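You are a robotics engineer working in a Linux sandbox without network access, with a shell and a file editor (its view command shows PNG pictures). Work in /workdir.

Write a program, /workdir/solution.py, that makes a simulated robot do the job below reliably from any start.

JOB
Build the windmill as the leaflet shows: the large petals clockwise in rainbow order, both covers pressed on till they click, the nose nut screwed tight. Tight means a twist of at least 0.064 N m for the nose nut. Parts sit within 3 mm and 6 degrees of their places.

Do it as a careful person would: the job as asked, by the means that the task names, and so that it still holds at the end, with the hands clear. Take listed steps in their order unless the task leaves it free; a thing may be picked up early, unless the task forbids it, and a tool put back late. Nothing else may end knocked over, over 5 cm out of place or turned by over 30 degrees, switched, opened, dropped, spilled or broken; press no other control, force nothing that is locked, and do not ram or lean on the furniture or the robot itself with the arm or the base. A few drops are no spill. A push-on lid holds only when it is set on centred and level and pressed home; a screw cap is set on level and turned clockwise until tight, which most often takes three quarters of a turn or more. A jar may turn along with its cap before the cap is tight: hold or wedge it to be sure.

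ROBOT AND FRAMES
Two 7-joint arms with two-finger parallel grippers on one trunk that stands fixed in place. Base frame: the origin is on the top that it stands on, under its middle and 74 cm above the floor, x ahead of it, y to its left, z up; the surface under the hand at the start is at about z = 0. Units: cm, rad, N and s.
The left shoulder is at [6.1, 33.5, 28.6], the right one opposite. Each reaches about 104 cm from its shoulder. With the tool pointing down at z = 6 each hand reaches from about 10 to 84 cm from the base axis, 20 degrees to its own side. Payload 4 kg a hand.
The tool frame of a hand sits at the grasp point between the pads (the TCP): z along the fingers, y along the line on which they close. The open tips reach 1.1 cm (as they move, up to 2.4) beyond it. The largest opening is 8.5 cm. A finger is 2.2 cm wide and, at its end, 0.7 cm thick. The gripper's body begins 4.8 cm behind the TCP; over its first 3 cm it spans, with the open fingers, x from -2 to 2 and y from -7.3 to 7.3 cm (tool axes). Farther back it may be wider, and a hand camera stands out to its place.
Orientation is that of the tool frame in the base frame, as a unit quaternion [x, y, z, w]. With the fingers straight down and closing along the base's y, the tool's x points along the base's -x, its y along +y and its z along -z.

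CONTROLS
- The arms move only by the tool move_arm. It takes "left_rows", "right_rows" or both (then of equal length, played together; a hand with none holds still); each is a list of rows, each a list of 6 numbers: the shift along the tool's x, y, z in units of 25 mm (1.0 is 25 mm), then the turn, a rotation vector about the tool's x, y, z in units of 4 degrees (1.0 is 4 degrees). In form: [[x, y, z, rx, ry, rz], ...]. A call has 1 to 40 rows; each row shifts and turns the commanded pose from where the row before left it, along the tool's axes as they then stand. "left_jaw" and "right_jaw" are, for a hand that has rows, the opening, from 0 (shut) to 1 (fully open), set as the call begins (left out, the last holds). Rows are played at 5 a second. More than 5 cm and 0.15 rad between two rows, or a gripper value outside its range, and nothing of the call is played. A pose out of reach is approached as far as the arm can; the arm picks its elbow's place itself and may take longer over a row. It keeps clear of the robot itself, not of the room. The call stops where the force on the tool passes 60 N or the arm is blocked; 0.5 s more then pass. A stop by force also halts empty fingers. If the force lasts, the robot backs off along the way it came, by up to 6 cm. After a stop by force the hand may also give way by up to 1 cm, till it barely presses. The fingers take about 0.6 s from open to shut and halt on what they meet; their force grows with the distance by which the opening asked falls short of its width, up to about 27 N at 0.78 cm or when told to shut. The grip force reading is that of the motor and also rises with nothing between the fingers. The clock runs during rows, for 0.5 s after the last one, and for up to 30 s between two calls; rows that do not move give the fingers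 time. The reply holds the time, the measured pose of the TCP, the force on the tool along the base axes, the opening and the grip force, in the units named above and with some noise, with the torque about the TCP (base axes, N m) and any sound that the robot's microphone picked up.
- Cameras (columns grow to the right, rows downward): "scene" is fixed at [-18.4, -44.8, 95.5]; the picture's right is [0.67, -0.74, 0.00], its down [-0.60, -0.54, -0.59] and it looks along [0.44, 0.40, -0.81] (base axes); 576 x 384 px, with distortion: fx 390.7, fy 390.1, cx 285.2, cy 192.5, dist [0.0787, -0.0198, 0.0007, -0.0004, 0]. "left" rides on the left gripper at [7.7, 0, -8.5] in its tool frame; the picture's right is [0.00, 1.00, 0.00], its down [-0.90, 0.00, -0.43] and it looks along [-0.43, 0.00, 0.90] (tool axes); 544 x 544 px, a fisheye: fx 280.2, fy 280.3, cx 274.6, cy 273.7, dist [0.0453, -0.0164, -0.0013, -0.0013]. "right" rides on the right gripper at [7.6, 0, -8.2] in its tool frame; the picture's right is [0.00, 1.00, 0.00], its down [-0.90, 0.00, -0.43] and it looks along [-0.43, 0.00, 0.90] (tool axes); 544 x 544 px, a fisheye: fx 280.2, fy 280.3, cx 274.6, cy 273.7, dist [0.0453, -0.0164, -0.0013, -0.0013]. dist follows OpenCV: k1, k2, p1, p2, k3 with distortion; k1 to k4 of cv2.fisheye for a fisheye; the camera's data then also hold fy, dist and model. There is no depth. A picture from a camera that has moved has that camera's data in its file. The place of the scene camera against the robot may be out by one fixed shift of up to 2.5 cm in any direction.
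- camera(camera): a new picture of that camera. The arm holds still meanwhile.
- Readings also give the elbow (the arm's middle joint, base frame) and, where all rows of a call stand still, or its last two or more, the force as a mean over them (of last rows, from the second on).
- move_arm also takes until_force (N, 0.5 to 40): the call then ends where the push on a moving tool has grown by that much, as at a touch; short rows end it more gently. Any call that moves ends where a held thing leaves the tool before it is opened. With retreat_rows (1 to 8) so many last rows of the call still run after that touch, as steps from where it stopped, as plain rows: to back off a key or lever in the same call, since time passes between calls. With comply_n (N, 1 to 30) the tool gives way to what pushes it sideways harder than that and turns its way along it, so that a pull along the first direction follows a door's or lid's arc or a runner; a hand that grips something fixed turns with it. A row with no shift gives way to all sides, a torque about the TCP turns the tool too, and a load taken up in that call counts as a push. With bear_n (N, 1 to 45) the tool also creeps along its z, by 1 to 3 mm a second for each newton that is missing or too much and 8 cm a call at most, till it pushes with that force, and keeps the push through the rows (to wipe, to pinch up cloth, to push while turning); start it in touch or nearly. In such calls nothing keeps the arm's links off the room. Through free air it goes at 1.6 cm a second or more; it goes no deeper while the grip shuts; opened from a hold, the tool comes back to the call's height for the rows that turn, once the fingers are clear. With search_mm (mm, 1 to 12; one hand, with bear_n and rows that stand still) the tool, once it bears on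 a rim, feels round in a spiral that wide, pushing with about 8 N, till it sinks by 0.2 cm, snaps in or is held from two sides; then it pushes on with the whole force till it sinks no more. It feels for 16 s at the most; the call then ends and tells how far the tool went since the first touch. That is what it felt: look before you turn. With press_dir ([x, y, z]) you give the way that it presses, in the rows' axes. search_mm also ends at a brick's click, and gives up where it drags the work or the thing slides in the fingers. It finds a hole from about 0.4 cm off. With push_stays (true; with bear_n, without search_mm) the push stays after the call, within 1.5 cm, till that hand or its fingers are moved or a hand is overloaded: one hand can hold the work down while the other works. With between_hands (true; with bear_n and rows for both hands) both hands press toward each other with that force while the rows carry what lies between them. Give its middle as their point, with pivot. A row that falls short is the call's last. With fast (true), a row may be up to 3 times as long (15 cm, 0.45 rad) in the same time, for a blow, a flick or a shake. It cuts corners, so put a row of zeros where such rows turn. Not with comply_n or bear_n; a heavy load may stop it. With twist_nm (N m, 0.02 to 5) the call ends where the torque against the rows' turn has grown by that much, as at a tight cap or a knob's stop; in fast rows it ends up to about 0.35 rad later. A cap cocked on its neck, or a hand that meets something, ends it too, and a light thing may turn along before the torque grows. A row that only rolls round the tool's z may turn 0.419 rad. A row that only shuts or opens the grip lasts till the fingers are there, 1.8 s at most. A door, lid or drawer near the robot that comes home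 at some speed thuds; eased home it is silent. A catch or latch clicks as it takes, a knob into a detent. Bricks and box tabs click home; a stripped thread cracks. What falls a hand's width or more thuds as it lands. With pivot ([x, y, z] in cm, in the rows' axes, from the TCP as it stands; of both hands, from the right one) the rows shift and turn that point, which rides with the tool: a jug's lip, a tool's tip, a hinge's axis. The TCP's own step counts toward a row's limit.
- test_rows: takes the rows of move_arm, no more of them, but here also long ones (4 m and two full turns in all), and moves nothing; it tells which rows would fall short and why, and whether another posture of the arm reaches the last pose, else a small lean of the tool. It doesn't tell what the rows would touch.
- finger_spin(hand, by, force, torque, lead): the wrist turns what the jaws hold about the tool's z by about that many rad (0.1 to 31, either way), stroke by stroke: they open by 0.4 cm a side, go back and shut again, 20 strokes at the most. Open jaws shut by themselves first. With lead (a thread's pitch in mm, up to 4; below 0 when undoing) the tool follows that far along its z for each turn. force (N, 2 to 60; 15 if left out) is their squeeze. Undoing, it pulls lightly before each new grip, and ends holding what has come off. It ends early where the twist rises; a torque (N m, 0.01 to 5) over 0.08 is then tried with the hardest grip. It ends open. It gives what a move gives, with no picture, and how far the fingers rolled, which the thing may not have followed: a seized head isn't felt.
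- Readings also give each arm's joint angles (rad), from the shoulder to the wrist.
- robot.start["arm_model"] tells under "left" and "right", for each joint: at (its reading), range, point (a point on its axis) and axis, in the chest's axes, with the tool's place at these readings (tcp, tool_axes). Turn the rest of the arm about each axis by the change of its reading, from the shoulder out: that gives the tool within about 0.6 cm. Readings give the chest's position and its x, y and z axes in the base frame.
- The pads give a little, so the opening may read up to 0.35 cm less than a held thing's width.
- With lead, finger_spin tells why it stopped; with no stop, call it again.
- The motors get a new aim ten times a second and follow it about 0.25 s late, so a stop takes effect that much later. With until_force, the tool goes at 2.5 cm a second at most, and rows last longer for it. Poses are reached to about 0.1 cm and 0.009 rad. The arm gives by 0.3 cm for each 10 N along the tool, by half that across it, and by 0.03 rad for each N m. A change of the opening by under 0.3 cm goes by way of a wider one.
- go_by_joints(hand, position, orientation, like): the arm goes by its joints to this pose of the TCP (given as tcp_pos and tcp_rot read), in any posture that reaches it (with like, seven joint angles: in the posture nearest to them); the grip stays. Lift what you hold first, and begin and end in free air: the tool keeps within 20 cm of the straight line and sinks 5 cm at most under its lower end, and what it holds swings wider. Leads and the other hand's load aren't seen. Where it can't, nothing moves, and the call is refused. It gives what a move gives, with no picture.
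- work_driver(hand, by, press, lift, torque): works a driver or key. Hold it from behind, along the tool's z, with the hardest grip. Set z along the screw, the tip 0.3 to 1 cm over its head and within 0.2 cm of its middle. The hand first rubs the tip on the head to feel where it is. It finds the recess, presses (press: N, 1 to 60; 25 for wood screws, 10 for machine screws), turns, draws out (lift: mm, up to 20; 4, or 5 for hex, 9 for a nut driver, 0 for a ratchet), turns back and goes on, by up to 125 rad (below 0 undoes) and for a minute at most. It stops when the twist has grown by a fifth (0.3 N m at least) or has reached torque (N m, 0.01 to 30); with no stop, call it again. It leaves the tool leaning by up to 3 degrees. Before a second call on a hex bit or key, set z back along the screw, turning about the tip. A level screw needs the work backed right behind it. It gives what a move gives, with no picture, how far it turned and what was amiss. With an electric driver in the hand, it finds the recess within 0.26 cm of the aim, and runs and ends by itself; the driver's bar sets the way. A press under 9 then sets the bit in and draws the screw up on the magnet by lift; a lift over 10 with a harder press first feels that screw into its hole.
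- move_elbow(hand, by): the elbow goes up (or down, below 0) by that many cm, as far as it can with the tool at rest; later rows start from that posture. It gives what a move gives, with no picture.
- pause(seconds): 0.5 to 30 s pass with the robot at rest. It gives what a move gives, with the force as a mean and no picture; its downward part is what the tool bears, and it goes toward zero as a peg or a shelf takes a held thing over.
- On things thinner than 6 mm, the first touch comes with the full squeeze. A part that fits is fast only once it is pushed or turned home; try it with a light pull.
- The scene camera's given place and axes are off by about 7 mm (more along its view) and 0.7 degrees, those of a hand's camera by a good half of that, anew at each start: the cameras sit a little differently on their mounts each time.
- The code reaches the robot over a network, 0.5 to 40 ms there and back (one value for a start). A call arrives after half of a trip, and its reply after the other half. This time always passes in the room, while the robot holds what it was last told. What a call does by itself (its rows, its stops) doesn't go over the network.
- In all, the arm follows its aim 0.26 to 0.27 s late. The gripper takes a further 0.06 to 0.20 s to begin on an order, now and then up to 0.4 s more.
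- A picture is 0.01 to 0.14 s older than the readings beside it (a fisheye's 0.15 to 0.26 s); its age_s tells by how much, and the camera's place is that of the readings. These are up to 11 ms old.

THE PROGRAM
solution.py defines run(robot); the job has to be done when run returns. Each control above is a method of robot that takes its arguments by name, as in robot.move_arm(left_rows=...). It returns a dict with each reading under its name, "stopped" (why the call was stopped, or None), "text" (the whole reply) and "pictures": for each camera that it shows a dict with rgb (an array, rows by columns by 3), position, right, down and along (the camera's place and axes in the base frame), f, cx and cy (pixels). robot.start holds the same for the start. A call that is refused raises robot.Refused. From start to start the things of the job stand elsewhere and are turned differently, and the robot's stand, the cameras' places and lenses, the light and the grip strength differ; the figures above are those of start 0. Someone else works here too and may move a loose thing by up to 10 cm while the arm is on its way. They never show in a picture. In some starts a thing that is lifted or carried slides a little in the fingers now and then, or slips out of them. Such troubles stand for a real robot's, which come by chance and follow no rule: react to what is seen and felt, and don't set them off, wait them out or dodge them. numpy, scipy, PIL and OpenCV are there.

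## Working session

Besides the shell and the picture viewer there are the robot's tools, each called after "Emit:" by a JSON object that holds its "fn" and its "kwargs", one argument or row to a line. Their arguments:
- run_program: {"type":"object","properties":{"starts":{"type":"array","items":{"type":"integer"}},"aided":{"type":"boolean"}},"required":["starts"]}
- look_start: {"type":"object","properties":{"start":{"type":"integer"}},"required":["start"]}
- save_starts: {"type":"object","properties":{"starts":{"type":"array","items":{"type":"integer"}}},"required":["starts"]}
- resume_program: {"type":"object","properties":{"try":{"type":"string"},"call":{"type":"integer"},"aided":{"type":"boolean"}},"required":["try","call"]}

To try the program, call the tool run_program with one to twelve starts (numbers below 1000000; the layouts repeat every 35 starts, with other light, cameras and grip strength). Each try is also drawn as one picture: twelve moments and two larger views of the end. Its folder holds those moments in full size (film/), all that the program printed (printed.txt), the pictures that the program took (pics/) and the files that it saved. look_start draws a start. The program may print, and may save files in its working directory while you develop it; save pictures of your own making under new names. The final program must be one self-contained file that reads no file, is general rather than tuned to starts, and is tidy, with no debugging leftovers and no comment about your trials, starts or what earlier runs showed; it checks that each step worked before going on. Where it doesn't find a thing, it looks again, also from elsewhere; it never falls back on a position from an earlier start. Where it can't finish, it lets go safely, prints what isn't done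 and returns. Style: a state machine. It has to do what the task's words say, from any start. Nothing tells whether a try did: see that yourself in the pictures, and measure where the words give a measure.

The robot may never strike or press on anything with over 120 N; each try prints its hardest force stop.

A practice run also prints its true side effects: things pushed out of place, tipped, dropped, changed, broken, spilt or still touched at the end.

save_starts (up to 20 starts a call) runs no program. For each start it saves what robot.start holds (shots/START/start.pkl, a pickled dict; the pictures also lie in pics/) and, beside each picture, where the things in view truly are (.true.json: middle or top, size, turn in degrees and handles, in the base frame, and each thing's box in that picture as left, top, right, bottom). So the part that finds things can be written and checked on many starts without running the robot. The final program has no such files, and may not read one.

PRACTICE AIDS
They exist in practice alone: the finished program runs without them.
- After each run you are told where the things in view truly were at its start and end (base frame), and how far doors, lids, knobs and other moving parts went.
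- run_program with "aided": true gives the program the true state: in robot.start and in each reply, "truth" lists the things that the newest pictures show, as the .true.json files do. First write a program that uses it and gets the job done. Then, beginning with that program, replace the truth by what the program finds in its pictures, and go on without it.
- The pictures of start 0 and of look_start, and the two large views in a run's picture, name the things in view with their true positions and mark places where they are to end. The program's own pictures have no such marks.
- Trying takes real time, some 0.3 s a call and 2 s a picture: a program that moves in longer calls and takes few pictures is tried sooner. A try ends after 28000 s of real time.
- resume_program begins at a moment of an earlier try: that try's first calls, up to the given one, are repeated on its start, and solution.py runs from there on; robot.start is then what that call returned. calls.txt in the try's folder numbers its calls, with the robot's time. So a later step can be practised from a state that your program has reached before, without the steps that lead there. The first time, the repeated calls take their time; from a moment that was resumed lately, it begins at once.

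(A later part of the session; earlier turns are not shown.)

```bash
cd /workdir && cat src/f_find.py src/c_kit.py
```

```text
# ----------------------------------------------------------------------------------------------
# Finding the things on the table
# ----------------------------------------------------------------------------------------------

CRISP, SURE, LIKELY, DOUBTFUL = 0.65, 0.55, 0.42, 0.3
LYING = 0.9
SPINS = [turn(Z * rad(a)) for a in range(0, 360, 15)]


def share(views, points, colours):
    """For each row of points, the share of those in sight that show one of the colours."""
    hits = seen = 0
    for view in views:
        pixels = view.pixels(points)
        shown = ~lookup(view.blind, pixels)
        hits = hits + (shown & np.isin(lookup(view.colours, pixels), colours)).sum(-1)
        seen = seen + shown.sum(-1)
    return hits / np.maximum(seen, points.shape[-2] / 2)


def placed(poses, points):
    return points @ np.swapaxes(poses[:, :3, :3], 1, 2) + poses[:, None, :3, 3]


def around(place, span, turns):
    steps = np.linspace(-span, span, 9)
    return np.array([place @ shift(x, y) @ turn(Z * rad(a)) for x in steps for y in steps for a in turns])


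def patches(mask):
    """The middles and sizes of a mask's patches."""
    stats, centres = cv2.connectedComponentsWithStats(mask.astype(np.uint8))[2:]
    return zip(centres[1:], stats[1:, cv2.CC_STAT_AREA])


def find_cradle(views):
    """The cradle is a dark plate under the stick's green block."""
    plate = box(np.arange(4.5, 16.5), (-2.7, -2.1, 2.1, 2.7), [0.58])
    beside = box(np.arange(-2, 17, 2), (-4.3, 4.3), [0])
    block = box((-0.8, 0.6, 1.2, 1.9), (-0.8, 0.8), [AXLE_FOOT])

    def scores(poses):
        return (share(views, placed(poses, plate), BROWN) + share(views, placed(poses, block), GREEN)
                - share(views, placed(poses, beside), BROWN))

    spots = []
    for view in views:
        for pixel, size in patches(grown(grown((view.colours == GREEN) & ~view.blind, -1), 1)):
            spot, right, down = view.on_level(pixel + np.array([[0, 0], [1, 0], [0, 1]]), AXLE_FOOT)
            if view.rays(pixel)[2] < -0.4 and 2 < size * length(np.cross(right - spot, down - spot)) < 16:
                spots.append(spot)
    if not spots:
        return None
    poses = np.array([shift(*s[:2]) @ turn(Z * rad(a)) @ shift(-0.55) for s in spots for a in range(0, 360, 6)])
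    poses = around(poses[scores(poses).argmax()], 1.2, (-3, -1.5, 0, 1.5, 3))
    marks = scores(poses)
    if marks.max() < 1.1:
        return None
    return refine(Thing("cradle", CRADLE, None, poses[marks.argmax()]), views, slack=STANDING)


def find_leaflet(views, cradle):
    """The leaflet stands behind the cradle, to the left: it is where the wood ends."""
    foot = np.r_[box([-9.65], np.arange(-21, 22, 3), [0]), box(np.arange(-8, 0, 1.5), (-21, 21), [0])]
    out = np.where(foot[:, :1] < -9, -X, np.sign(foot[:, 1:2]) * Y)
    place = cradle.pose @ shift(30, 29)
    for span in (8, 2.4, 0.8):
        poses = around(place, span, np.linspace(-span, span, 5) * 1.5)
        outside, inside = (share(views, placed(poses, foot + k * span * out), (WOOD, BROWN)) for k in (0.3, -0.3))
        place = poses[(outside - inside).argmax()]
    return refine(Thing("leaflet", LEAFLET, None, place), views, slack=STANDING)


def find_racks(views, cradle):
    """The three low racks stand beside the cradle."""
    racks = []
    for shape, place in ((LARGE_RACK, shift(-0.5, 19)), (LARGE_RACK, shift(-0.5, -19)),
                         (SMALL_RACK, shift(14.5, -17) @ turn(Z * np.pi / 2))):
        poses = around(cradle.pose @ place, 1.6, (-2, 0, 2))
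        marks = share(views, placed(poses, shape.skin[0]), BROWN)
        racks.append(refine(Thing("rack", shape, BROWN, poses[marks.argmax()]), views, slack=STANDING))
    return racks


class Table:
    """What the views show together at one level above the table, cell by cell."""

    CELL = 0.4

    def __init__(self, views, low, high, level, screens):
        self.low, self.level, self.screens = np.asarray(low)[:2], level, screens
        counts = ((np.asarray(high)[:2] - self.low) / self.CELL).astype(int)
        cells = self.spot(np.stack(np.meshgrid(*map(np.arange, counts)), -1))
        self.votes = np.zeros(cells.shape[:2] + (len(COLOURS),))
        for view in views:
            pixels, sight = view.pixels(cells), view.eye - cells
            weight = ~lookup(view.blind | view.covered(screens), pixels) * unit(sight)[..., 2] ** 2 / length(sight)
            self.votes += weight[..., None] * np.eye(len(COLOURS))[lookup(view.colours, pixels)]
        self.votes /= self.votes.sum(-1, keepdims=True) + 0.002

    def spot(self, cell):
        return np.concatenate([self.low + cell * self.CELL, np.full_like(cell[..., :1], self.level, float)], -1)

    def spots(self, thing, known):
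        """Where a patch of about the right size has the thing's colour and belongs to nothing known."""
        taken = np.zeros(self.votes.shape[:2], bool)
        for other in known:
            if other.colour in (*AKIN.get(thing.colour, ()), thing.colour, None):
                cells = np.round((other.cloud[:, :2] - self.low) / self.CELL).astype(int)
                cells = cells[((cells >= 0) & (cells < taken.shape[::-1])).all(1)]
                taken[cells[:, 1], cells[:, 0]] = True
        votes = self.votes[..., thing.colour] + (thing.colour == WHITE) * self.votes[..., BLACK]
        area = length(thing.shape.skin[1]).sum() / 4
        return [self.spot(middle) for middle, size in patches((votes > 0.4) & ~grown(taken, 1))
                if 0.12 < size * self.CELL ** 2 / area < 4]


def clearest(views, spot, known, count):
    """The views that show a spot best, from different sides."""
    around_it = spot + circle(2.0, 0, 8)
    marks = np.array([(~lookup(v.blind | v.covered(known), v.pixels(around_it))).mean() ** 2
                      * max(unit(v.eye - spot)[2], 0) ** 0.5 / length(v.eye - spot) for v in views])
    sights, chosen = np.array([unit(v.eye - spot) for v in views]), []
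    while len(chosen) < count and marks.max() > 0.002:
        chosen.append(views[marks.argmax()])
        marks *= np.clip(length(sights - sights[marks.argmax()]) / 0.35, 0, 1)
    return chosen


def neighbours(spot, things, reach):
    return [t for t in things if length(t.middle - spot) < t.shape.radius + reach]


def fill(thing, views, others):
    """The share of the thing's outline that shows its colour, and how many pixels were looked at."""
    own = whole = 0
    for view in views:
        shown = view.silhouette(thing.shape, thing.pose, -1) & ~view.blind
        matching = view.showing(thing.colour)
        own += (shown & matching).sum()
        whole += (shown & (matching | ~view.covered(others))).sum()
    return own / max(whole, 1), whole


def likeness(thing, views, others):
    """From 0 to 1, how well the views bear the thing out, by its edges and by its colour."""
    edges, count = support(thing, views, others)
    return edges * (0.75 if thing.colour is None else fill(thing, views, others)[0]) * min(count / 25, 1)


def plain(thing):
    return Thing(thing.name, thing.shape, None, thing.pose)


def as_held(load):
    """A white load is judged by its edges alone: lit from below, white takes on the wood's colour."""
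    return plain(load) if load.colour == WHITE else load


def is_outlined(thing, views, others):
    """Whether the views show the thing's edges, whatever its colour."""
    return support(plain(thing), views, others)[0] > 0.45


def overlaps(thing, others):
    skin = apply(thing.pose, thing.shape.skin[0])
    return any((other.distances(skin) < 0.1).mean() > 0.3 for other in others)


def silhouette_score(thing, spot, views, screens):
    """A function that tells for many poses near a spot how well they cover what has the thing's colour."""
    windows = []
    for view in views:
        evidence = np.where(view.showing(thing.colour), 1.0, np.where(view.colours == WOOD, -1.0, -0.6))
        evidence[view.blind | view.covered(screens)] = -0.05
        windows.append(Window(view, evidence.astype(np.float32), spot, 1.5 * thing.shape.radius + 2))
    return lambda poses: sum(window.scores(thing.shape, poses) for window in windows)


def search(thing, spot, views, known, resting):
    """The poses near a spot that explain the views best, as (likeness, pose)."""
    shape, random, raised = thing.shape, np.random.default_rng(3), spot[2] > LYING
    covering = silhouette_score(thing, spot, views, [k for k in known if k.colour == thing.colour])

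    def score(poses):
        return covering(poses) * (1 if raised else 1 - 0.02 * lowest_point(shape, poses))

    def settle(poses, ceiling=2.6):
        if resting:
            return np.array([shift(*p[:2, 3]) for p in poses])
        lowest = lowest_point(shape, poses)
        poses[:, 2, 3] += np.clip(lowest, 0, AXLE_TOP if raised else ceiling) - lowest
        return poses

    turns = np.array([(turn(Z * rad(a)) @ rest)[:3, :3] for rest in shape.rests for a in range(0, 360, 12)])
    any_turns = Rotation.random(1200, random).as_matrix()
    turns = turns[:1].repeat(200, 0) if resting else np.r_[turns.repeat(6, 0), any_turns]
    poses = np.array([pose(spot - r @ shape.middle, r) for r in turns])
    poses[:, :3, 3] += random.normal(size=(len(poses), 3)) * (0.2 + 0.1 * shape.radius)
    rounds = [(120, 10, 1), (60, 15, 1), (40, 20, 0.6), (25, 25, 0.4), (20, 25, 0.2)]
    poses = climb(shape, settle(poses, 0), score, settle, rounds[3:] if resting else rounds)
    near = neighbours(spot, known, shape.radius + 8)
    if fill(thing.at(poses[0]), views, near)[0] < 0.6:
        return []
    variants = [poses[0] @ turn(Z * a) for a in shape.phases] + [poses[0] @ flip for flip in shape.lookalikes]
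    if not resting:
        variants += poses[1:3]
    elif shape in DRUMS:
        on_side = shift(z=shape.corners[:, 0].max()) @ turn(X * np.pi / 2) @ pose(-shape.middle)
        variants += [poses[0] @ spin @ on_side for spin in SPINS]
    fits = [(slide if resting else refine)(thing.at(p), views, near) for p in variants]
    return [(likeness(fit, views, near), fit.pose) for fit in fits if not overlaps(fit, near)]


def find(thing, table, views, known):
    """The pose in which the thing lies at a level, or None. On the table, round things are first tried at rest."""
    found, raised = [], table.level > LYING
    enough = LIKELY + 0.08 * raised
    for resting in (False,) if thing.shape.blades or raised else (True, False):
        handicap = 0.1 if found else 0.0
        for spot in table.spots(thing, known):
            chosen = clearest(views, spot, table.screens, 3)
            if len(chosen) > 1:
                found += [(mark - handicap, place) for mark, place in search(thing, spot, chosen, known, resting)]
        found = sorted((pair for pair in found if pair[0] > enough), key=lambda pair: -pair[0])
        if found and found[0][0] > SURE:
            break
    return found[0][1] if found else None


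def find_in_hand(load, pads, views, others):
    """A held thing that has slid or swung between the pads."""
    steps, swings = np.linspace(-1.2, 1.2, 9), np.linspace(-0.9, 0.9, 13)
    poses = np.array([shift(x, 0, z) @ turn(Y * a) for x in steps for z in steps for a in swings])
    poses = pads @ poses @ inverse(pads) @ load.pose
    screens = [t for t in others if t.colour in (None, load.colour)]
    best = poses[np.argsort(-silhouette_score(load, load.middle, views, screens)(poses))[:4]]
    fits = [refine(as_held(load).at(p), views, others, SLIPPED, pads) for p in (load.pose, *best)]
    return max(fits, key=lambda fit: likeness(fit, views, others))


# ----------------------------------------------------------------------------------------------
# The kit, the things around it and the gripper
# ----------------------------------------------------------------------------------------------

BORE = 0.39
AXLE_TOP, AXLE_SHOULDER, AXLE_FOOT = 15.28, 14.24, 2.6
SOCKET_TOP, BOSS_TOP, SPIGOT_TOP = 1.98, 3.5, 4.05
PEG_LENGTH, HEAD_TOP, HEAD_LENGTH, HEAD_WIDTH = 1.71, 1.44, 1.56, 1.17
MOUTH = oblong((-0.645, 0.645), (-0.445, 0.445), 0)


def socket_poses(count, radius):
    return [turn(Z * 2 * np.pi * k / count) @ shift(radius, 0, SOCKET_TOP) for k in range(count)]


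def hub_shape(radius, sockets):
    solids = [drum((radius, 0), (radius, 0.3), n=48), drum((1.1, 0.3), (1.1, BOSS_TOP)),
              drum((0.6, BOSS_TOP), (0.6, SPIGOT_TOP), n=24)]
    solids += [apply(s, box((-0.93, 0.93), (-0.73, 0.73), (0.3 - SOCKET_TOP, 0))) for s in sockets]
    rims = [circle(BORE, SPIGOT_TOP, 16)] + [apply(s, MOUTH) for s in sockets]
    return Shape(solids, rims, sectors=len(sockets))


def cover_shape(radius):
    return Shape([drum((radius, 0), (radius, 0.3), n=48), drum((1.18, 0.3), (1.18, 1.5))], [circle(BORE, 1.5, 16)])


def petal_shape(root, span, height, pitch, widths, bulges, rests):
    """A head with a peg under it, and a pitched blade along x."""
    x = root + span * np.array([0, .05, .12, .2, .3, .42, .54, .66, .77, .86, .93, .975, 1])
    half = np.c_[x, np.r_[widths, 0], bulges]
    knots = np.r_[half, half[-2::-1] * [1, -1, 1]]
    run = np.r_[0, np.cumsum(length(np.diff(knots, axis=0)))]
    outline = CubicSpline(run, knots)(np.interp(np.arange(0, len(run) - 0.99, 1 / 3), np.arange(len(run)), run))
    head = box((-HEAD_LENGTH / 2, HEAD_LENGTH / 2), (-HEAD_WIDTH / 2, HEAD_WIDTH / 2), (0, HEAD_TOP))
    peg = np.r_[box((-0.6, 0.6), (-0.39, 0.39), (0.15 - PEG_LENGTH, 0)),
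                oblong((-0.48, 0.48), (-0.27, 0.27), -PEG_LENGTH)]
    return Shape([head, peg], blades=[apply(shift(z=height) @ turn(X * pitch), outline)], rests=rests)


def rack_shape(half, spacing):
    sockets = [shift(k * spacing, 0, 2.45) @ turn(Z * np.pi / 2) for k in (-1, 0, 1)]
    solids = [box((-half, half), (-1.38, 1.38), (0, 0.73))]
    solids += [apply(s, box((-1.135, 1.135), (-0.91, 0.91), (-1.72, 0))) for s in sockets]
    return Shape(solids, rims=[apply(s, MOUTH) for s in sockets], spacing=0.2)


LARGE_SOCKETS, SMALL_SOCKETS = socket_poses(6, 3.2), socket_poses(3, 2.3)
COLLAR = Shape([drum((0.9, 0), (0.9, 1.4))], [circle(BORE, 1.4, 16), circle(BORE, 0, 16)[::-1]])
LARGE_HUB, SMALL_HUB = hub_shape(4.4, LARGE_SOCKETS), hub_shape(3.5, SMALL_SOCKETS)
SOCKETS = {LARGE_HUB: LARGE_SOCKETS, SMALL_HUB: SMALL_SOCKETS}
COVERS = LARGE_COVER, SMALL_COVER = cover_shape(4.0), cover_shape(3.1)
NUT = Shape([drum((1.3, 0), (1.3, 1.03)), drum((1.17, 1.03), (1.17, 1.69), (1.06, 1.8))])
DRUMS = COLLAR, NUT
LARGE_PETAL = petal_shape(
    0.786, 9.095, 0.866, 0.493, [.56, .66, 1.115, 1.756, 2.494, 3.246, 3.75, 3.884, 3.553, 2.861, 1.96, 1.047],
    [-.07, -.083, -.077, -.045, .016, .091, .145, .158, .121, .051, -.02, -.083, -.115],
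    [(12, -37), (5, 152), (-23, 90), (-25, -115)])
SMALL_PETAL = petal_shape(
    0.65, 5.06, 0.8, -0.5, [.32, .515, .66, 1.008, 1.462, 1.895, 2.218, 2.31, 2.118, 1.715, 1.175, .62],
    [-.03, -.05, -.013, -.014, .016, .065, .08, .086, .07, .054, .007, -.02, -.022],
    [(-13, 81), (-15, 147), (-19, -90), (0, -168), (0, -132)])

AXLE = Shape([drum((0.35, AXLE_FOOT), (0.35, AXLE_SHOULDER), n=16),
              drum((0.25, AXLE_SHOULDER), (0.25, AXLE_TOP), n=16)])
BLOCK = Shape([box((-1.2, 2.3), (-1.2, 1.2), (2.4, AXLE_FOOT))], spacing=0.1)
CRADLE = Shape([
    box((-2.6, 17), (-3.47, 3.47), (0, 0.58)), box((-2.18, 3.39), (-2.2, 2.2), (0.58, 2.39)),
    box((-1.2, 2.3), (-1.2, 1.2), (0.58, AXLE_FOOT)),
    apply(shift(z=1.65) @ turn(Y * np.pi / 2), drum((0.5, 2.3), (0.5, 25), (0.1, 27.3), n=16)),
    box((12, 14.5), (0.64, 1.74), (0.58, 2.1)), box((12, 14.5), (-1.74, -0.64), (0.58, 2.1))], spacing=0.25)
LARGE_RACK, SMALL_RACK = rack_shape(10.08, 8.5), rack_shape(7.5, 6.0)
LEAFLET = Shape([np.r_[oblong((-9.65, 9.65), (-21, 21), 0), oblong((-0.1, 0.1), (-21, 21), 26.5)]], spacing=0.7)
ROTOR = Shape([drum((4.4, 4.0), (4.4, 4.7)), drum((13.3, 4.7), (13.3, 9.0)), drum((8.2, 9.0), (8.2, AXLE_TOP))],
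              spacing=0.4)
MAST = Shape([drum((5.1, 0), (5.1, 5.5), n=16), box((-12, 7), (-3.4, 3.4), (5.5, 9.5)),
              apply(shift(-2), drum((2.2, 9.5), (2.2, 30), n=12))], spacing=1)
PLINTH = Shape([drum((4.8, 0), (4.8, 24), n=16)], spacing=1)

FULL_OPENING = 8.5


def finger_reach(opening):
    """How far the fingertips reach beyond the TCP."""
    return math.sqrt(5.75 ** 2 - (opening / 2 - 0.57) ** 2) - 3.33


def link(half_width, *joints):
    """A flat link around joints given as (y, z, radius)."""
    a = np.arange(8) * np.pi / 4
    return np.array([[x, y + r * np.cos(t), z + r * np.sin(t)]
                     for x in (-half_width, half_width) for y, z, r in joints for t in a])


@lru_cache(maxsize=32)
def _gripper(opening):
    y, tip = opening / 2, finger_reach(opening)
    knuckle, heel = np.array([y + 0.75, tip - 4.45]), np.array([y + 2.55, tip - 5.1])
    root = np.array([1.32, -7.75])
    crank = 0.8 * (1 - opening / FULL_OPENING) - 0.12
    driver = np.array([3.06 + 3.17 * math.cos(crank), -8.35 + 3.17 * math.sin(crank)])
    finger = [box((-1.1, 1.1), (y, y + 0.7), (tip - 3.75, tip)),
              np.r_[box((-0.8, 0.8), (y + 0.7, y + 1.3), (tip - 3.75, tip - 1.0)),
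                    oblong((-0.8, 0.8), (y + 0.7, y + 1.0), tip - 0.55)],
              link(1.1, (*knuckle, 0.6), (*heel, 0.5)),
              np.r_[link(1.5, (*knuckle, 0.6)), link(1.95, (*(0.7 * knuckle + 0.3 * root), 0.55), (*root, 0.6))],
              link(1.35, (*heel, 0.55), (*driver, 0.6)), link(0.7, (3.06, -8.35, 0.6), (*driver, 0.6))]
    body = [np.r_[oblong((-1.5, 1.5), (-2.1, 2.1), -4.8), oblong((-1.5, 1.5), (-3.8, 3.8), -8),
                  circle(3.75, -10.2, 16)],
            drum((3.75, -15), (3.75, -10.2), n=16), box((-5.3, -2.8), (-2.1, 2.1), (-11.7, -8.2))]
    behind = [apply(shift(7.9, 0, -9.7) @ turn(-Y * rad(25.5)), box((-1.3, 1.3), (-1.5, 1.5), (-1.2, 1.3))),
              np.r_[box((3.4, 3.6), (-0.6, 0.6), (-12.8, -11.6)), box((6.8, 7), (-0.6, 0.6), (-11, -9.8))],
              box((3.5, 7.6), (-4.6, 4.6), (-17, -13.8)), drum((4.4, -24), (4.4, -15), n=12)]
    seen = finger + [s * [1, -1, 1] for s in finger] + body
    return Shape(seen, spacing=0.3), Shape(seen + behind, spacing=9)


def gripper_in_view(opening):
    return _gripper(round(min(max(opening, 0), FULL_OPENING), 1))[0]


def gripper_bulk(opening):
    return _gripper(round(min(max(opening, 0), FULL_OPENING), 1))[1]
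```

```bash
cd /workdir && cat src/e_fit.py dev.py; cat tmp/t28.py tmp/t29.py tmp/t12.py
```

```text
# ----------------------------------------------------------------------------------------------
# Fitting shapes to pictures
# ----------------------------------------------------------------------------------------------

@dataclass(eq=False)
class Thing:
    name: str
    shape: Shape
    colour: int | None
    pose: np.ndarray | None = None

    @property
    def middle(self):
        return apply(self.pose, self.shape.middle)

    @property
    def cloud(self):
        return apply(self.pose, self.shape.cloud)

    def at(self, place):
        return Thing(self.name, self.shape, self.colour, place)

    def distances(self, points):
        return self.shape.distances(apply(inverse(self.pose), points))


# How far a fit may stray from its first guess: three shifts and three turns.
FREE = np.array([1, 1, 1, 0.3, 0.3, 0.3])
STANDING = np.array([1, 1, 1e-4, 1e-5, 1e-5, 0.3])
SPINNING = np.array([0.02, 0.02, 0.03, 0.002, 0.002, 0.3])
HELD = np.array([0.2, 0.03, 0.008, 0.01, 0.1, 0.01])
SLIPPED = np.array([0.6, 0.06, 0.6, 0.05, 0.3, 0.05])


def visible_edges(thing, view, others):
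    """Which edge points of a thing the view shows, and which of those lie on an outline."""
    shape, eye = thing.shape, apply(inverse(thing.pose), view.eye)
    facing = [(unit(eye - shape.points) * n).sum(1) for n in shape.normals]
    outline = facing[0] * facing[1] < 0
    edge_on = shape.sharp & (np.abs(facing).sum(0) < 0.2)
    chosen = np.flatnonzero(outline & ~edge_on | shape.sharp & (np.minimum(*facing) > 0.2))
    points = apply(thing.pose, shape.points[chosen])
    shown = ~lookup(view.blind, view.pixels(points))
    for other in [thing, *others]:
        back = inverse(other.pose)
        shown[shown] = ~other.shape.hits(apply(back, view.eye), apply(back, points[shown]), 0.1)
    return chosen[shown], outline[chosen[shown]]


def find_edges(thing, view, others, reach):
    """Searches across each visible edge. Gives the points, their image normals, offsets and weights."""
    chosen, outline = visible_edges(thing, view, others)
    points = apply(thing.pose, thing.shape.points[chosen])
    if not len(points):
        return points, np.zeros((0, 2)), np.zeros(0), np.zeros(0)
    axes, pixels = thing.pose[:3, :3].T, view.pixels(points)
    along = unit(view.pixels(points + 0.01 * thing.shape.tangents[chosen] @ axes) - pixels)
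    across = along[:, ::-1] * [-1, 1]
    outward = view.pixels(points + 0.01 * thing.shape.outward[chosen] @ axes) - pixels
    across *= np.where((across * outward).sum(1) < 0, -1, 1)[:, None]
    steps = np.arange(-reach - 1, reach + 1.01, 0.5)
    line = pixels[:, None] + across[:, None] * steps[:, None]
    profile = sum(sample(view.smooth, line + k * along[:, None]) for k in (-1, 0, 1)) / 3
    change, steps = profile[:, 2:] - profile[:, :-2], steps[1:-1]
    if thing.colour not in (None, BLACK, BROWN):
        shade = unit(profile[:, 1:-1])
        shadow = shade * (change * shade).sum(-1, keepdims=True)
        change = np.where(outline[:, None, None], 2 * change - 1.3 * shadow, change)
    strength = length(change)
    peaks = (strength[:, 1:-1] >= strength[:, 2:]) & (strength[:, 1:-1] > strength[:, :-2])
    merit = peaks * strength[:, 1:-1] * np.exp(-0.5 * (steps[1:-1] / (0.7 * reach)) ** 2)
    if thing.colour is not None:
        own = view.showing(thing.colour)
        merit *= lookup(own, line[:, 2:-2] - 1.5 * across[:, None]) | lookup(own, line[:, 2:-2] - 3 * across[:, None])
    rows, best = np.arange(len(points)), merit.argmax(1) + 1
    before, top, after = (strength[rows, best + k] for k in (-1, 0, 1))
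    offsets = steps[best] + np.clip(0.25 * (before - after) / np.minimum(before - 2 * top + after, -1e-6), -0.5, 0.5)
    return points, across, offsets, np.clip((top - 2) / 10, 0, 1) * (merit.max(1) > 0)


def edge_equations(thing, view, others, reach, axes):
    """Rows that tie small moves of the thing along some axes, and of the camera's mount, to the offsets seen."""
    points, across, offsets, weights = find_edges(thing, view, others, reach)
    pixels = view.pixels(points)
    slopes = np.stack([((view.pixels(points + 1e-4 * e) - pixels) * across).sum(1) / 1e-4 for e in np.eye(3)], 1)
    rows = []
    for frame, sign in ((axes, 1), (view.pose, -1)):
        local = slopes @ frame[:3, :3] * sign
        rows += [local, np.cross(apply(inverse(frame), points), local)]
    spacing = min(1.0, 20 / length(view.eye - thing.middle))
    return np.concatenate(rows, 1), offsets, weights * spacing / (1 + (offsets / (reach / 4)) ** 2)


def refine(thing, views, others=(), slack=FREE, axes=None, reaches=(5, 4, 3, 2, 2, 1.6)):
    """The thing, moved so that its edges lie on those in the views. The slack is along its own axes or the given."""
    axes = thing.pose if axes is None else axes
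    held, change = inverse(axes) @ thing.pose, np.eye(4)
    for reach in reaches:
        normal = np.diag(1 / slack ** 2)
        wanted = -normal @ untwist(change)
        for view in views:
            rows, offsets, weights = edge_equations(thing, view, others, reach, axes @ change)
            normal = normal + rows[:, :6].T @ (rows[:, :6] * weights[:, None])
            wanted = wanted + rows[:, :6].T @ (offsets * weights)
        change = change @ twist(np.linalg.solve(normal, wanted))
        thing = thing.at(axes @ change @ held)
    return thing


def slide(thing, views, others=()):
    """The same for a thing that rests on the table."""
    return refine(thing, views, others, STANDING, pose(thing.middle))


def support(thing, views, others=()):
    """The share of the thing's visible edges that the views bear out, and how many were looked at."""
    found = [find_edges(thing, view, others, 2.0)[2:] for view in views]
    offsets, weights = (np.concatenate(column) for column in zip(*found))
    return (np.minimum(2 * weights, 1) * np.exp(-(offsets / 1.1) ** 2)).sum() / max(len(offsets), 1), len(offsets)


def adjust_mounts(things, slacks, views, reach):
    """One step that moves the things and the cameras' mounts together onto the edges in all views."""
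    cameras = list(dict.fromkeys(view.camera for view in views))
    normal = np.diag(1 / np.concatenate(slacks + [np.array([0.1] * 3 + [0.01] * 3)] * len(cameras)) ** 2)
    wanted = np.zeros(len(normal))
    for k, thing in enumerate(things):
        near = [t for t in things if t is not thing and length(t.middle - thing.middle) < 14 + t.shape.radius]
        for view in views:
            rows, offsets, weights = edge_equations(thing, view, near, reach, thing.pose)
            at = np.r_[6 * k + np.arange(6), 6 * (len(things) + cameras.index(view.camera)) + np.arange(6)]
            normal[np.ix_(at, at)] += rows.T @ (rows * weights[:, None])
            wanted[at] += rows.T @ (offsets * weights)
    steps = np.linalg.solve(normal, wanted).reshape(-1, 6)
    for thing, step in zip(things, steps):
        thing.pose = thing.pose @ twist(step)
    for camera, step in zip(cameras, steps[len(things):]):
        camera.mount = camera.mount @ twist(step)


def mount_from_fingers(view):
    """A first correction of the camera's place: the shift that lays the gripper's outline on its picture."""
    shape = gripper_in_view(view.opening)
    gripper = Thing("gripper", shape, None, view.tool)
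    light = np.log(view.smooth[..., 0] + 12)
    for span, width in ((1.8, 8), (0.6, 4), (0.2, 2), (0.07, 1.5)):
        to_camera = inverse(view.camera.mount)
        pixels = view.camera.pixels(apply(to_camera, shape.points))
        mask = view.silhouette(shape, gripper.pose).astype(np.float32)
        slope = np.stack(np.gradient(cv2.GaussianBlur(mask, (0, 0), 2))[::-1], -1)
        rim = lookup(grown(mask, 1) & ~grown(mask, -1), pixels) & view.camera.inside(pixels, 25) & (pixels[:, 1] < 490)
        outward = -unit(lookup(slope, pixels[rim]))
        shifts = np.array(list(itertools.product(np.linspace(-span, span, 13), repeat=3)))
        moved_rim = view.camera.pixels(apply(to_camera, shape.points[rim]) - shifts[:, None])
        blurred = cv2.GaussianBlur(light, (0, 0), width / 2)
        contrast = sample(blurred, moved_rim + width * outward) - sample(blurred, moved_rim - width * outward)
        view.camera.mount = view.camera.mount @ pose(shifts[np.clip(contrast, -0.3, 1).mean(1).argmax()])


class Window:
    """A small, undistorted cut from a map of evidence, looking at one spot."""

    SIZE = 96

    def __init__(self, view, evidence, spot, radius):
        ahead = unit(spot - view.eye)
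        right = unit(np.cross(view.pose[:3, 1], ahead))
        self.axes = np.array([right, np.cross(ahead, right), ahead], np.float32)
        self.eye = view.eye.astype(np.float32)
        self.focal = self.SIZE / 2 / min(radius / length(spot - view.eye), 1.5)
        flat = (np.stack(np.meshgrid(*[np.arange(self.SIZE)] * 2), -1) - self.SIZE / 2) / self.focal
        rays = np.concatenate([flat, np.ones_like(flat[..., :1])], -1) @ self.axes
        self.evidence = cv2.GaussianBlur(sample(evidence, view.pixels(view.eye + rays)), (0, 0), 0.9)

    def scores(self, shape, poses):
        """For each pose, the evidence summed over the area that the shape would cover."""
        points, normals = shape.skin
        turns = self.axes @ poses[:, :3, :3].astype(np.float32)
        local = turns @ points.T + ((poses[:, :3, 3].astype(np.float32) - self.eye) @ self.axes.T)[..., None]
        scale = np.float32(self.focal) / np.maximum(local[:, 2], 1)
        seen = cv2.remap(self.evidence, local[:, 0] * scale + self.SIZE / 2, local[:, 1] * scale + self.SIZE / 2,
                         cv2.INTER_LINEAR, borderValue=-0.5)
        return (seen * np.abs(turns[:, 2] @ normals.T)).sum(1) / 2


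def jiggled(shape, poses, distance, angle, random):
    """The poses, shifted and turned at random about the shape's middle."""
    size = random.random((len(poses), 1)) + 0.2
    out = poses.copy()
    turns = Rotation.from_rotvec(random.normal(size=(len(poses), 3)) * angle * size).as_matrix()
    out[:, :3, :3] = turns @ poses[:, :3, :3]
    out[:, :3, 3] += (poses - out)[:, :3, :3] @ shape.middle + random.normal(size=(len(poses), 3)) * distance * size
    return out


def lowest_point(shape, poses):
    return (poses[..., 2, :3] @ shape.corners.T).min(-1) + poses[..., 2, 3]


def climb(shape, poses, score, settle, rounds):
    """Improves the best of many poses side by side, and gives the distinct ones, best first."""
    random = np.random.default_rng(1)
    scores = score(poses)
    for keep, tries, scale in rounds:
        order = np.argsort(-scores)[:keep]
        poses, scores = poses[order], scores[order]
        distance, angle = scale * (0.15 + 0.07 * shape.radius), 0.25 * scale
        rivals = settle(jiggled(shape, np.repeat(poses, tries, 0), distance, angle, random))
        marks = score(rivals).reshape(-1, tries)
        better = marks.max(1) > scores
        poses[better] = rivals[np.arange(len(poses)) * tries + marks.argmax(1)][better]
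        scores = np.maximum(scores, marks.max(1))
    distinct = []
    for candidate in poses[np.argsort(-scores)]:
        corners = apply(candidate, shape.corners)
        if all(cKDTree(apply(d, shape.corners)).query(corners)[0].max() > 0.3 + 0.1 * shape.radius for d in distinct):
            distinct.append(candidate)
    return distinct
import glob,pickle,json,time,sys,os
for f in sorted(glob.glob('/workdir/src/*.py')): exec(compile(open(f).read(),f,'exec'))
from tools import montage
def note(*a): print('   ',*a)
np.set_printoptions(precision=3,suppress=True,linewidth=190)
PAL=np.array([[150,120,80],[255,180,220],[80,50,30],[255,255,255],[0,0,0],[255,0,0],[255,140,0],[255,255,0],[0,200,0],[0,160,160],[0,80,255],[160,0,255]],np.uint8)[:,::-1]
def truth(s):
    th={}
    for c in ('scene','left','right'):
        for t in json.load(open(f'shots/{s}/pics/000_{c}.true.json'))['things']: th[(t['name'],tuple(t['centre']))]=t
    return list(th.values())
def start(s): return pickle.load(open(f'shots/{s}/start.pkl','rb'))
def survey(path):
    log=pickle.load(open(path,'rb'))
    cams={s:Camera(log[0],s) for s in('left','right')}
    first=[View(log[0],cams[s]) for s in cams]
    for v in first: mount_from_fingers(v)
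    return first,[View(e,cams[next(iter(e['pictures']))]) for e in log[1:]]
def draw(v,things,spot=None,half=None,zoom=2,gain=1.4):
    im=cv2.resize(np.clip(v.rgb[...,::-1]*float(gain),0,255).astype(np.uint8),None,fx=zoom,fy=zoom,interpolation=cv2.INTER_CUBIC)
    for t in things:
        ch,_=visible_edges(t,v,[o for o in things if o is not t])
        for p in v.pixels(apply(t.pose,t.shape.points[ch])): cv2.circle(im,tuple(np.round((p+.5)*zoom-.5).astype(int)),0,(255,0,255) if t.colour in(GREEN,YELLOW,WHITE,TEAL) else (0,255,0))
    if spot is not None:
        c=np.clip((v.pixels(np.array(spot,float))*zoom).astype(int),half,544*zoom-half); im=im[c[1]-half:c[1]+half,c[0]-half:c[0]+half]
    return im
def zyx(T): return np.degrees(Rotation.from_matrix(T[:3,:3]).as_euler('ZYX')).round(0)
def world(path,cache=True):
    "bench+arms from a survey log"
    pk=path.replace('.pkl','_w.pkl'); st=pickle.load(open(path,'rb'))[0]
    exec(open('/workdir/fake.py').read(),globals())
    R=Fake(st); room=Room(); L,Rt=Arm(R,'left',room),Arm(R,'right',room); L.other,Rt.other=Rt,L
    b=Bench()
    if cache and os.path.exists(pk):
        fx,ps,m=pickle.load(open(pk,'rb'))
        b.fixtures=[Thing(n,sh,c,p) for (n,sh,c),p in zip([('cradle',CRADLE,None),('axle',AXLE,None),('leaflet',LEAFLET,None),('rack',LARGE_RACK,BROWN),('rack',LARGE_RACK,BROWN),('rack',SMALL_RACK,BROWN)],fx)]
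        b.axle,b.leaflet=b.fixtures[1:3]
        for p,q in zip(b.parts,ps): p.pose=q
    else:
        first,views=survey(path); b.calibrate(find_cradle(first),first+views); b.find_parts(first+views); m=[v.camera.mount for v in first]
        pickle.dump(([f.pose for f in b.fixtures],[p.pose for p in b.parts],m),open(pk,'wb'))
    L.camera.mount,Rt.camera.mount=m; room.axle=b.foot; room.leaflet=b.leaflet.pose
    return b,L,Rt,room
AX={0:(34,-3),1:(34,-8),2:(34,-13),3:(29,22),4:(34,17),5:(34,-3),6:(34,-3),7:(29,2),8:(34,-8),9:(34,-23),10:(34,-3),11:(34,-13),12:(34,-3),13:(34,7),14:(29,2),15:(34,17),16:(34,17),17:(29,-18),18:(34,17),19:(34,-13),20:(34,7),21:(34,-3),22:(34,-18),23:(34,17),24:(34,-3)}
def true_world(s):
    exec(open('/workdir/fake.py').read(),globals())
    R=Fake(start(s)); room=Room(); L,Rt=Arm(R,'left',room),Arm(R,'right',room); L.other,Rt.other=Rt,L
    b=Bench(); A=shift(*AX[s])
    b.fixtures=[Thing('cradle',CRADLE,None,A),Thing('axle',AXLE,None,A),Thing('leaflet',LEAFLET,None,A@shift(30,28)),Thing('rack',LARGE_RACK,BROWN,A@shift(-.5,19)),Thing('rack',LARGE_RACK,BROWN,A@shift(-.5,-19)),Thing('rack',SMALL_RACK,BROWN,A@shift(14.5,-17)@turn(Z*np.pi/2))]
    b.axle,b.leaflet=b.fixtures[1:3]; room.axle=b.foot; room.leaflet=b.leaflet.pose
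    sh={'axle collar':COLLAR,'large hub':LARGE_HUB,'large petal':LARGE_PETAL,'small hub':SMALL_HUB,'small petal':SMALL_PETAL,'large hub cover':LARGE_COVER,'small hub cover':SMALL_COVER,'nose nut':NUT}
    odd=[]
    for t in truth(s):
        if t['name'] not in sh: continue
        S=sh[t['name']]; T=turn(Z*rad(t['yaw']))
        if S.blades:
            if abs(t['tilt']-(38.5 if S is LARGE_PETAL else 81))<1.6: T=T@S.rests[0]
            elif t['tilt']<5: T=T@turn(Y*rad(t['tilt']))
            else: odd.append((t['name'],t['tilt'])); continue
        T=moved(T,np.array(t['centre'])-apply(T,S.middle))
        if not S.blades: T[2,3]=0
        next(p for p in b.parts if p.shape is S and p.pose is None).pose=T
    for a in (L,Rt): a.park()
    return b,L,Rt,room,odd
def sketch(b,part,half=22,k=8,tool=None,opening=2):
    im=np.full((2*half*k,2*half*k,3),(90,130,160),np.uint8); c=part.middle
    def px(p): return np.round(np.c_[c[1]-p[:,1]+half,c[0]-p[:,0]+half]*k).astype(np.int32)
    for t in sorted(b.others(),key=lambda t:t.middle[2]):
        col=(120,120,120) if t.colour is None else tuple(map(int,PAL[t.colour]))
        if t is part: col=(255,0,255)
        for sld in t.shape.solids+t.shape.blades:
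            h=cv2.convexHull(px(apply(t.pose,sld))); cv2.fillPoly(im,[h],col); cv2.polylines(im,[h],True,(0,0,0))
    if tool is not None:
        for sld in gripper_bulk(opening).solids: cv2.polylines(im,[cv2.convexHull(px(apply(tool,sld)))],True,(255,255,0))
    return im

# ---- replay of a harness run ----
import re as _re
_h=open('/workdir/harness.py').read()
exec(_h[_h.index('SHAPES='):_h.index('def run(robot)')])
class Replay:
    def __init__(s,run):
        s.dir=f'/workdir/runs/{run}'; s.log=pickle.load(open(s.dir+'/log.pkl','rb')); s.base=s.log['base']
        class R: start=s.log['start']; Refused=Exception
        s.job=Job(R()); s.bench=s.job.bench
        s.shots=[k+1+s.base for k,c in enumerate(s.log['calls']) if c[0]=='camera']
        s.files=sorted(glob.glob(s.dir+'/pics/*.png'),key=lambda f:int(f.split('/')[-1].split('_')[0])); s.files=s.files[len(s.files)-len(s.shots):]
    def call(s,n): return s.log['calls'][n-1-s.base]
    def at(s,n,look=True):
        sn=s.log['snaps']; k=-n if look and -n in sn else max(k for k in sn if 0<k<=n)
        restore(s.job,sn[k][1])
        r=next(c[2] for c in s.log['calls'][:n-s.base][::-1] if 't' in c[2])
        for a in s.job.arms: a.read(r)
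        return s.job
    def view(s,n):
        name,args,_=s.call(n); side=args['camera']
        f=s.files[s.shots.index(n)]; assert side in f
        pic=json.load(open(f[:-4]+'.json')); pic['rgb']=cv2.imread(f)[...,::-1]
        arm=s.job.arms[side=='right']
        return View({**s.call(n-1)[2],'pictures':{side:pic}},arm.camera)
    def arm(s,n): return s.job.arms[s.call(n)[1]['camera']=='right']
def crop(v,things,spot,half=200,zoom=3,gain=1.3): return draw(v,things,spot,half,zoom,gain)
def save(ims,name='tmp/v.png',cols=4):
    h=max(i.shape[0] for i in ims); w=max(i.shape[1] for i in ims); ims=[cv2.copyMakeBorder(i,0,h-i.shape[0],0,w-i.shape[1],0) for i in ims]
    cols=min(cols,len(ims)); ims+=[np.zeros_like(ims[0])]*(-len(ims)%cols)
    cv2.imwrite(name,np.vstack([np.hstack(ims[i:i+cols]) for i in range(0,len(ims),cols)]))
def survey_views(rp):
    "fresh cameras and all survey views of a run"
    for a in rp.job.arms: a.camera.mount=Camera(rp.log['start'],a.side).mount
    first=[View(rp.log['start'],a.camera) for a in rp.job.arms]
    for v in first: mount_from_fingers(v)
    k=min(k for k in rp.log['snaps'] if k>0)
    return first,[rp.view(n) for n in rp.shots if n<=k]
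exec(open('dev.py').read())
for run,ns in (('026_start21',(60,63,66)),('026_start21',(99,102,105)),('026_start21',(129,132,135)),('026_start22',(145,148,151)),('026_start22',(169,172,175)),('026_start22',(199,202,205)),('026_start22',(226,229,232)),('026_start24',(57,60,63)),('026_start20',(61,64,67)),('026_start24',(1006,1009,1012))):
    rp=Replay(run); ns=[k for k in rp.shots if k<=ns[-1]][-3:]; job=rp.at(ns[-1]); vs=[rp.view(n) for n in ns]; b=job.bench; lost=b.lost
    t=time.time(); b.find_parts(vs)
    for c in lost: print(run,ns,c.name,None if c.pose is None else (c.middle,round(tilt_of(c.pose),2),round(likeness(c,vs,b.near(c)),2)),'%.1f'%(time.time()-t))
ims=[]
for run,n in (('026_start23',773),('026_start20',734),('026_start20',793),('021_start18',478)):
    rp=Replay(run); job=rp.at(n); a=rp.arm(n); ims.append(draw(rp.view(n),[a.carried],a.carried.middle,200,3,1.2)); print(run,a.grip.cost,untwist(a.grip.pose).round(2),[rp.call(k)[2].get(a.side+'_gripper_width') for k in range(n-5,n+2)])
save(ims)
exec(open('dev.py').read())
rows=collections.defaultdict(list)
for d in sorted(glob.glob('runs/02[016]*')):
    try: log=pickle.load(open(d+'/log.pkl','rb'))
    except Exception: continue
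    sn=log['snaps']
    for l in open(d+'/notes.txt'):
        m=_re.match(r'\[(\d+) \d+\] shut (\S+) of (1.17|1.2|1.56)$',l.strip())
        if not m: continue
        ks=[k for k in sn if k>=int(m[1]) and sn[k][0]=='DECIDE']
        if not ks: continue
        s=sn[min(ks)][1]; g=s['arms'][s['arm']][2]; T=g['pose']
        rows[('small' if s['part']>9 else 'large',m[3],tuple(T[:3,3].round(2)),tuple(T[:3,2].round(2)))].append(float(m[2]))
for k in sorted(rows): print(k[0],k[1],np.array(k[2]),np.array(k[3]),len(rows[k]),np.sort(rows[k])[[0,len(rows[k])//2,-1]])
exec(open('/workdir/dev.py').read())
def why(job,part,things=None):
    things=things or job.bench.others(part); lift=first_lift(part,things); print('lift',lift)
    for g in grips(part):
        t=part.pose@g.pose
        if min(above_table(t,g.opening),above_table(t,g.width))<=0 or not suits(part,t,g): continue
        way=[t,moved(t,backward(t,8))]; cr=crowding(way,g.opening,things)
        up=crowding([moved(t,o) for o in (0*Z,lift[2]*Z,lift,lift+6*Z)],g.width,things)
        who=[x.name for x in things if not np.isfinite(crowding(way,g.opening,[x]))]
        print(g.width,g.fitting,'%.1f'%g.cost,(-t[:3,2]).round(2),'cr %.1f up %.1f'%(cr,up),who,[(round(a.alone.supposing(opening=g.opening).postures([t])[1].min(),1),round(plan_pick(a.alone,part,g,things,lift,np.inf).cost,1)) for a in job.arms] if np.isfinite(cr) else '')
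if len(sys.argv)>1:
    rp=Replay(sys.argv[1]); job=rp.at(int(sys.argv[2]),False); why(job,job.bench.parts[int(sys.argv[3])])
```

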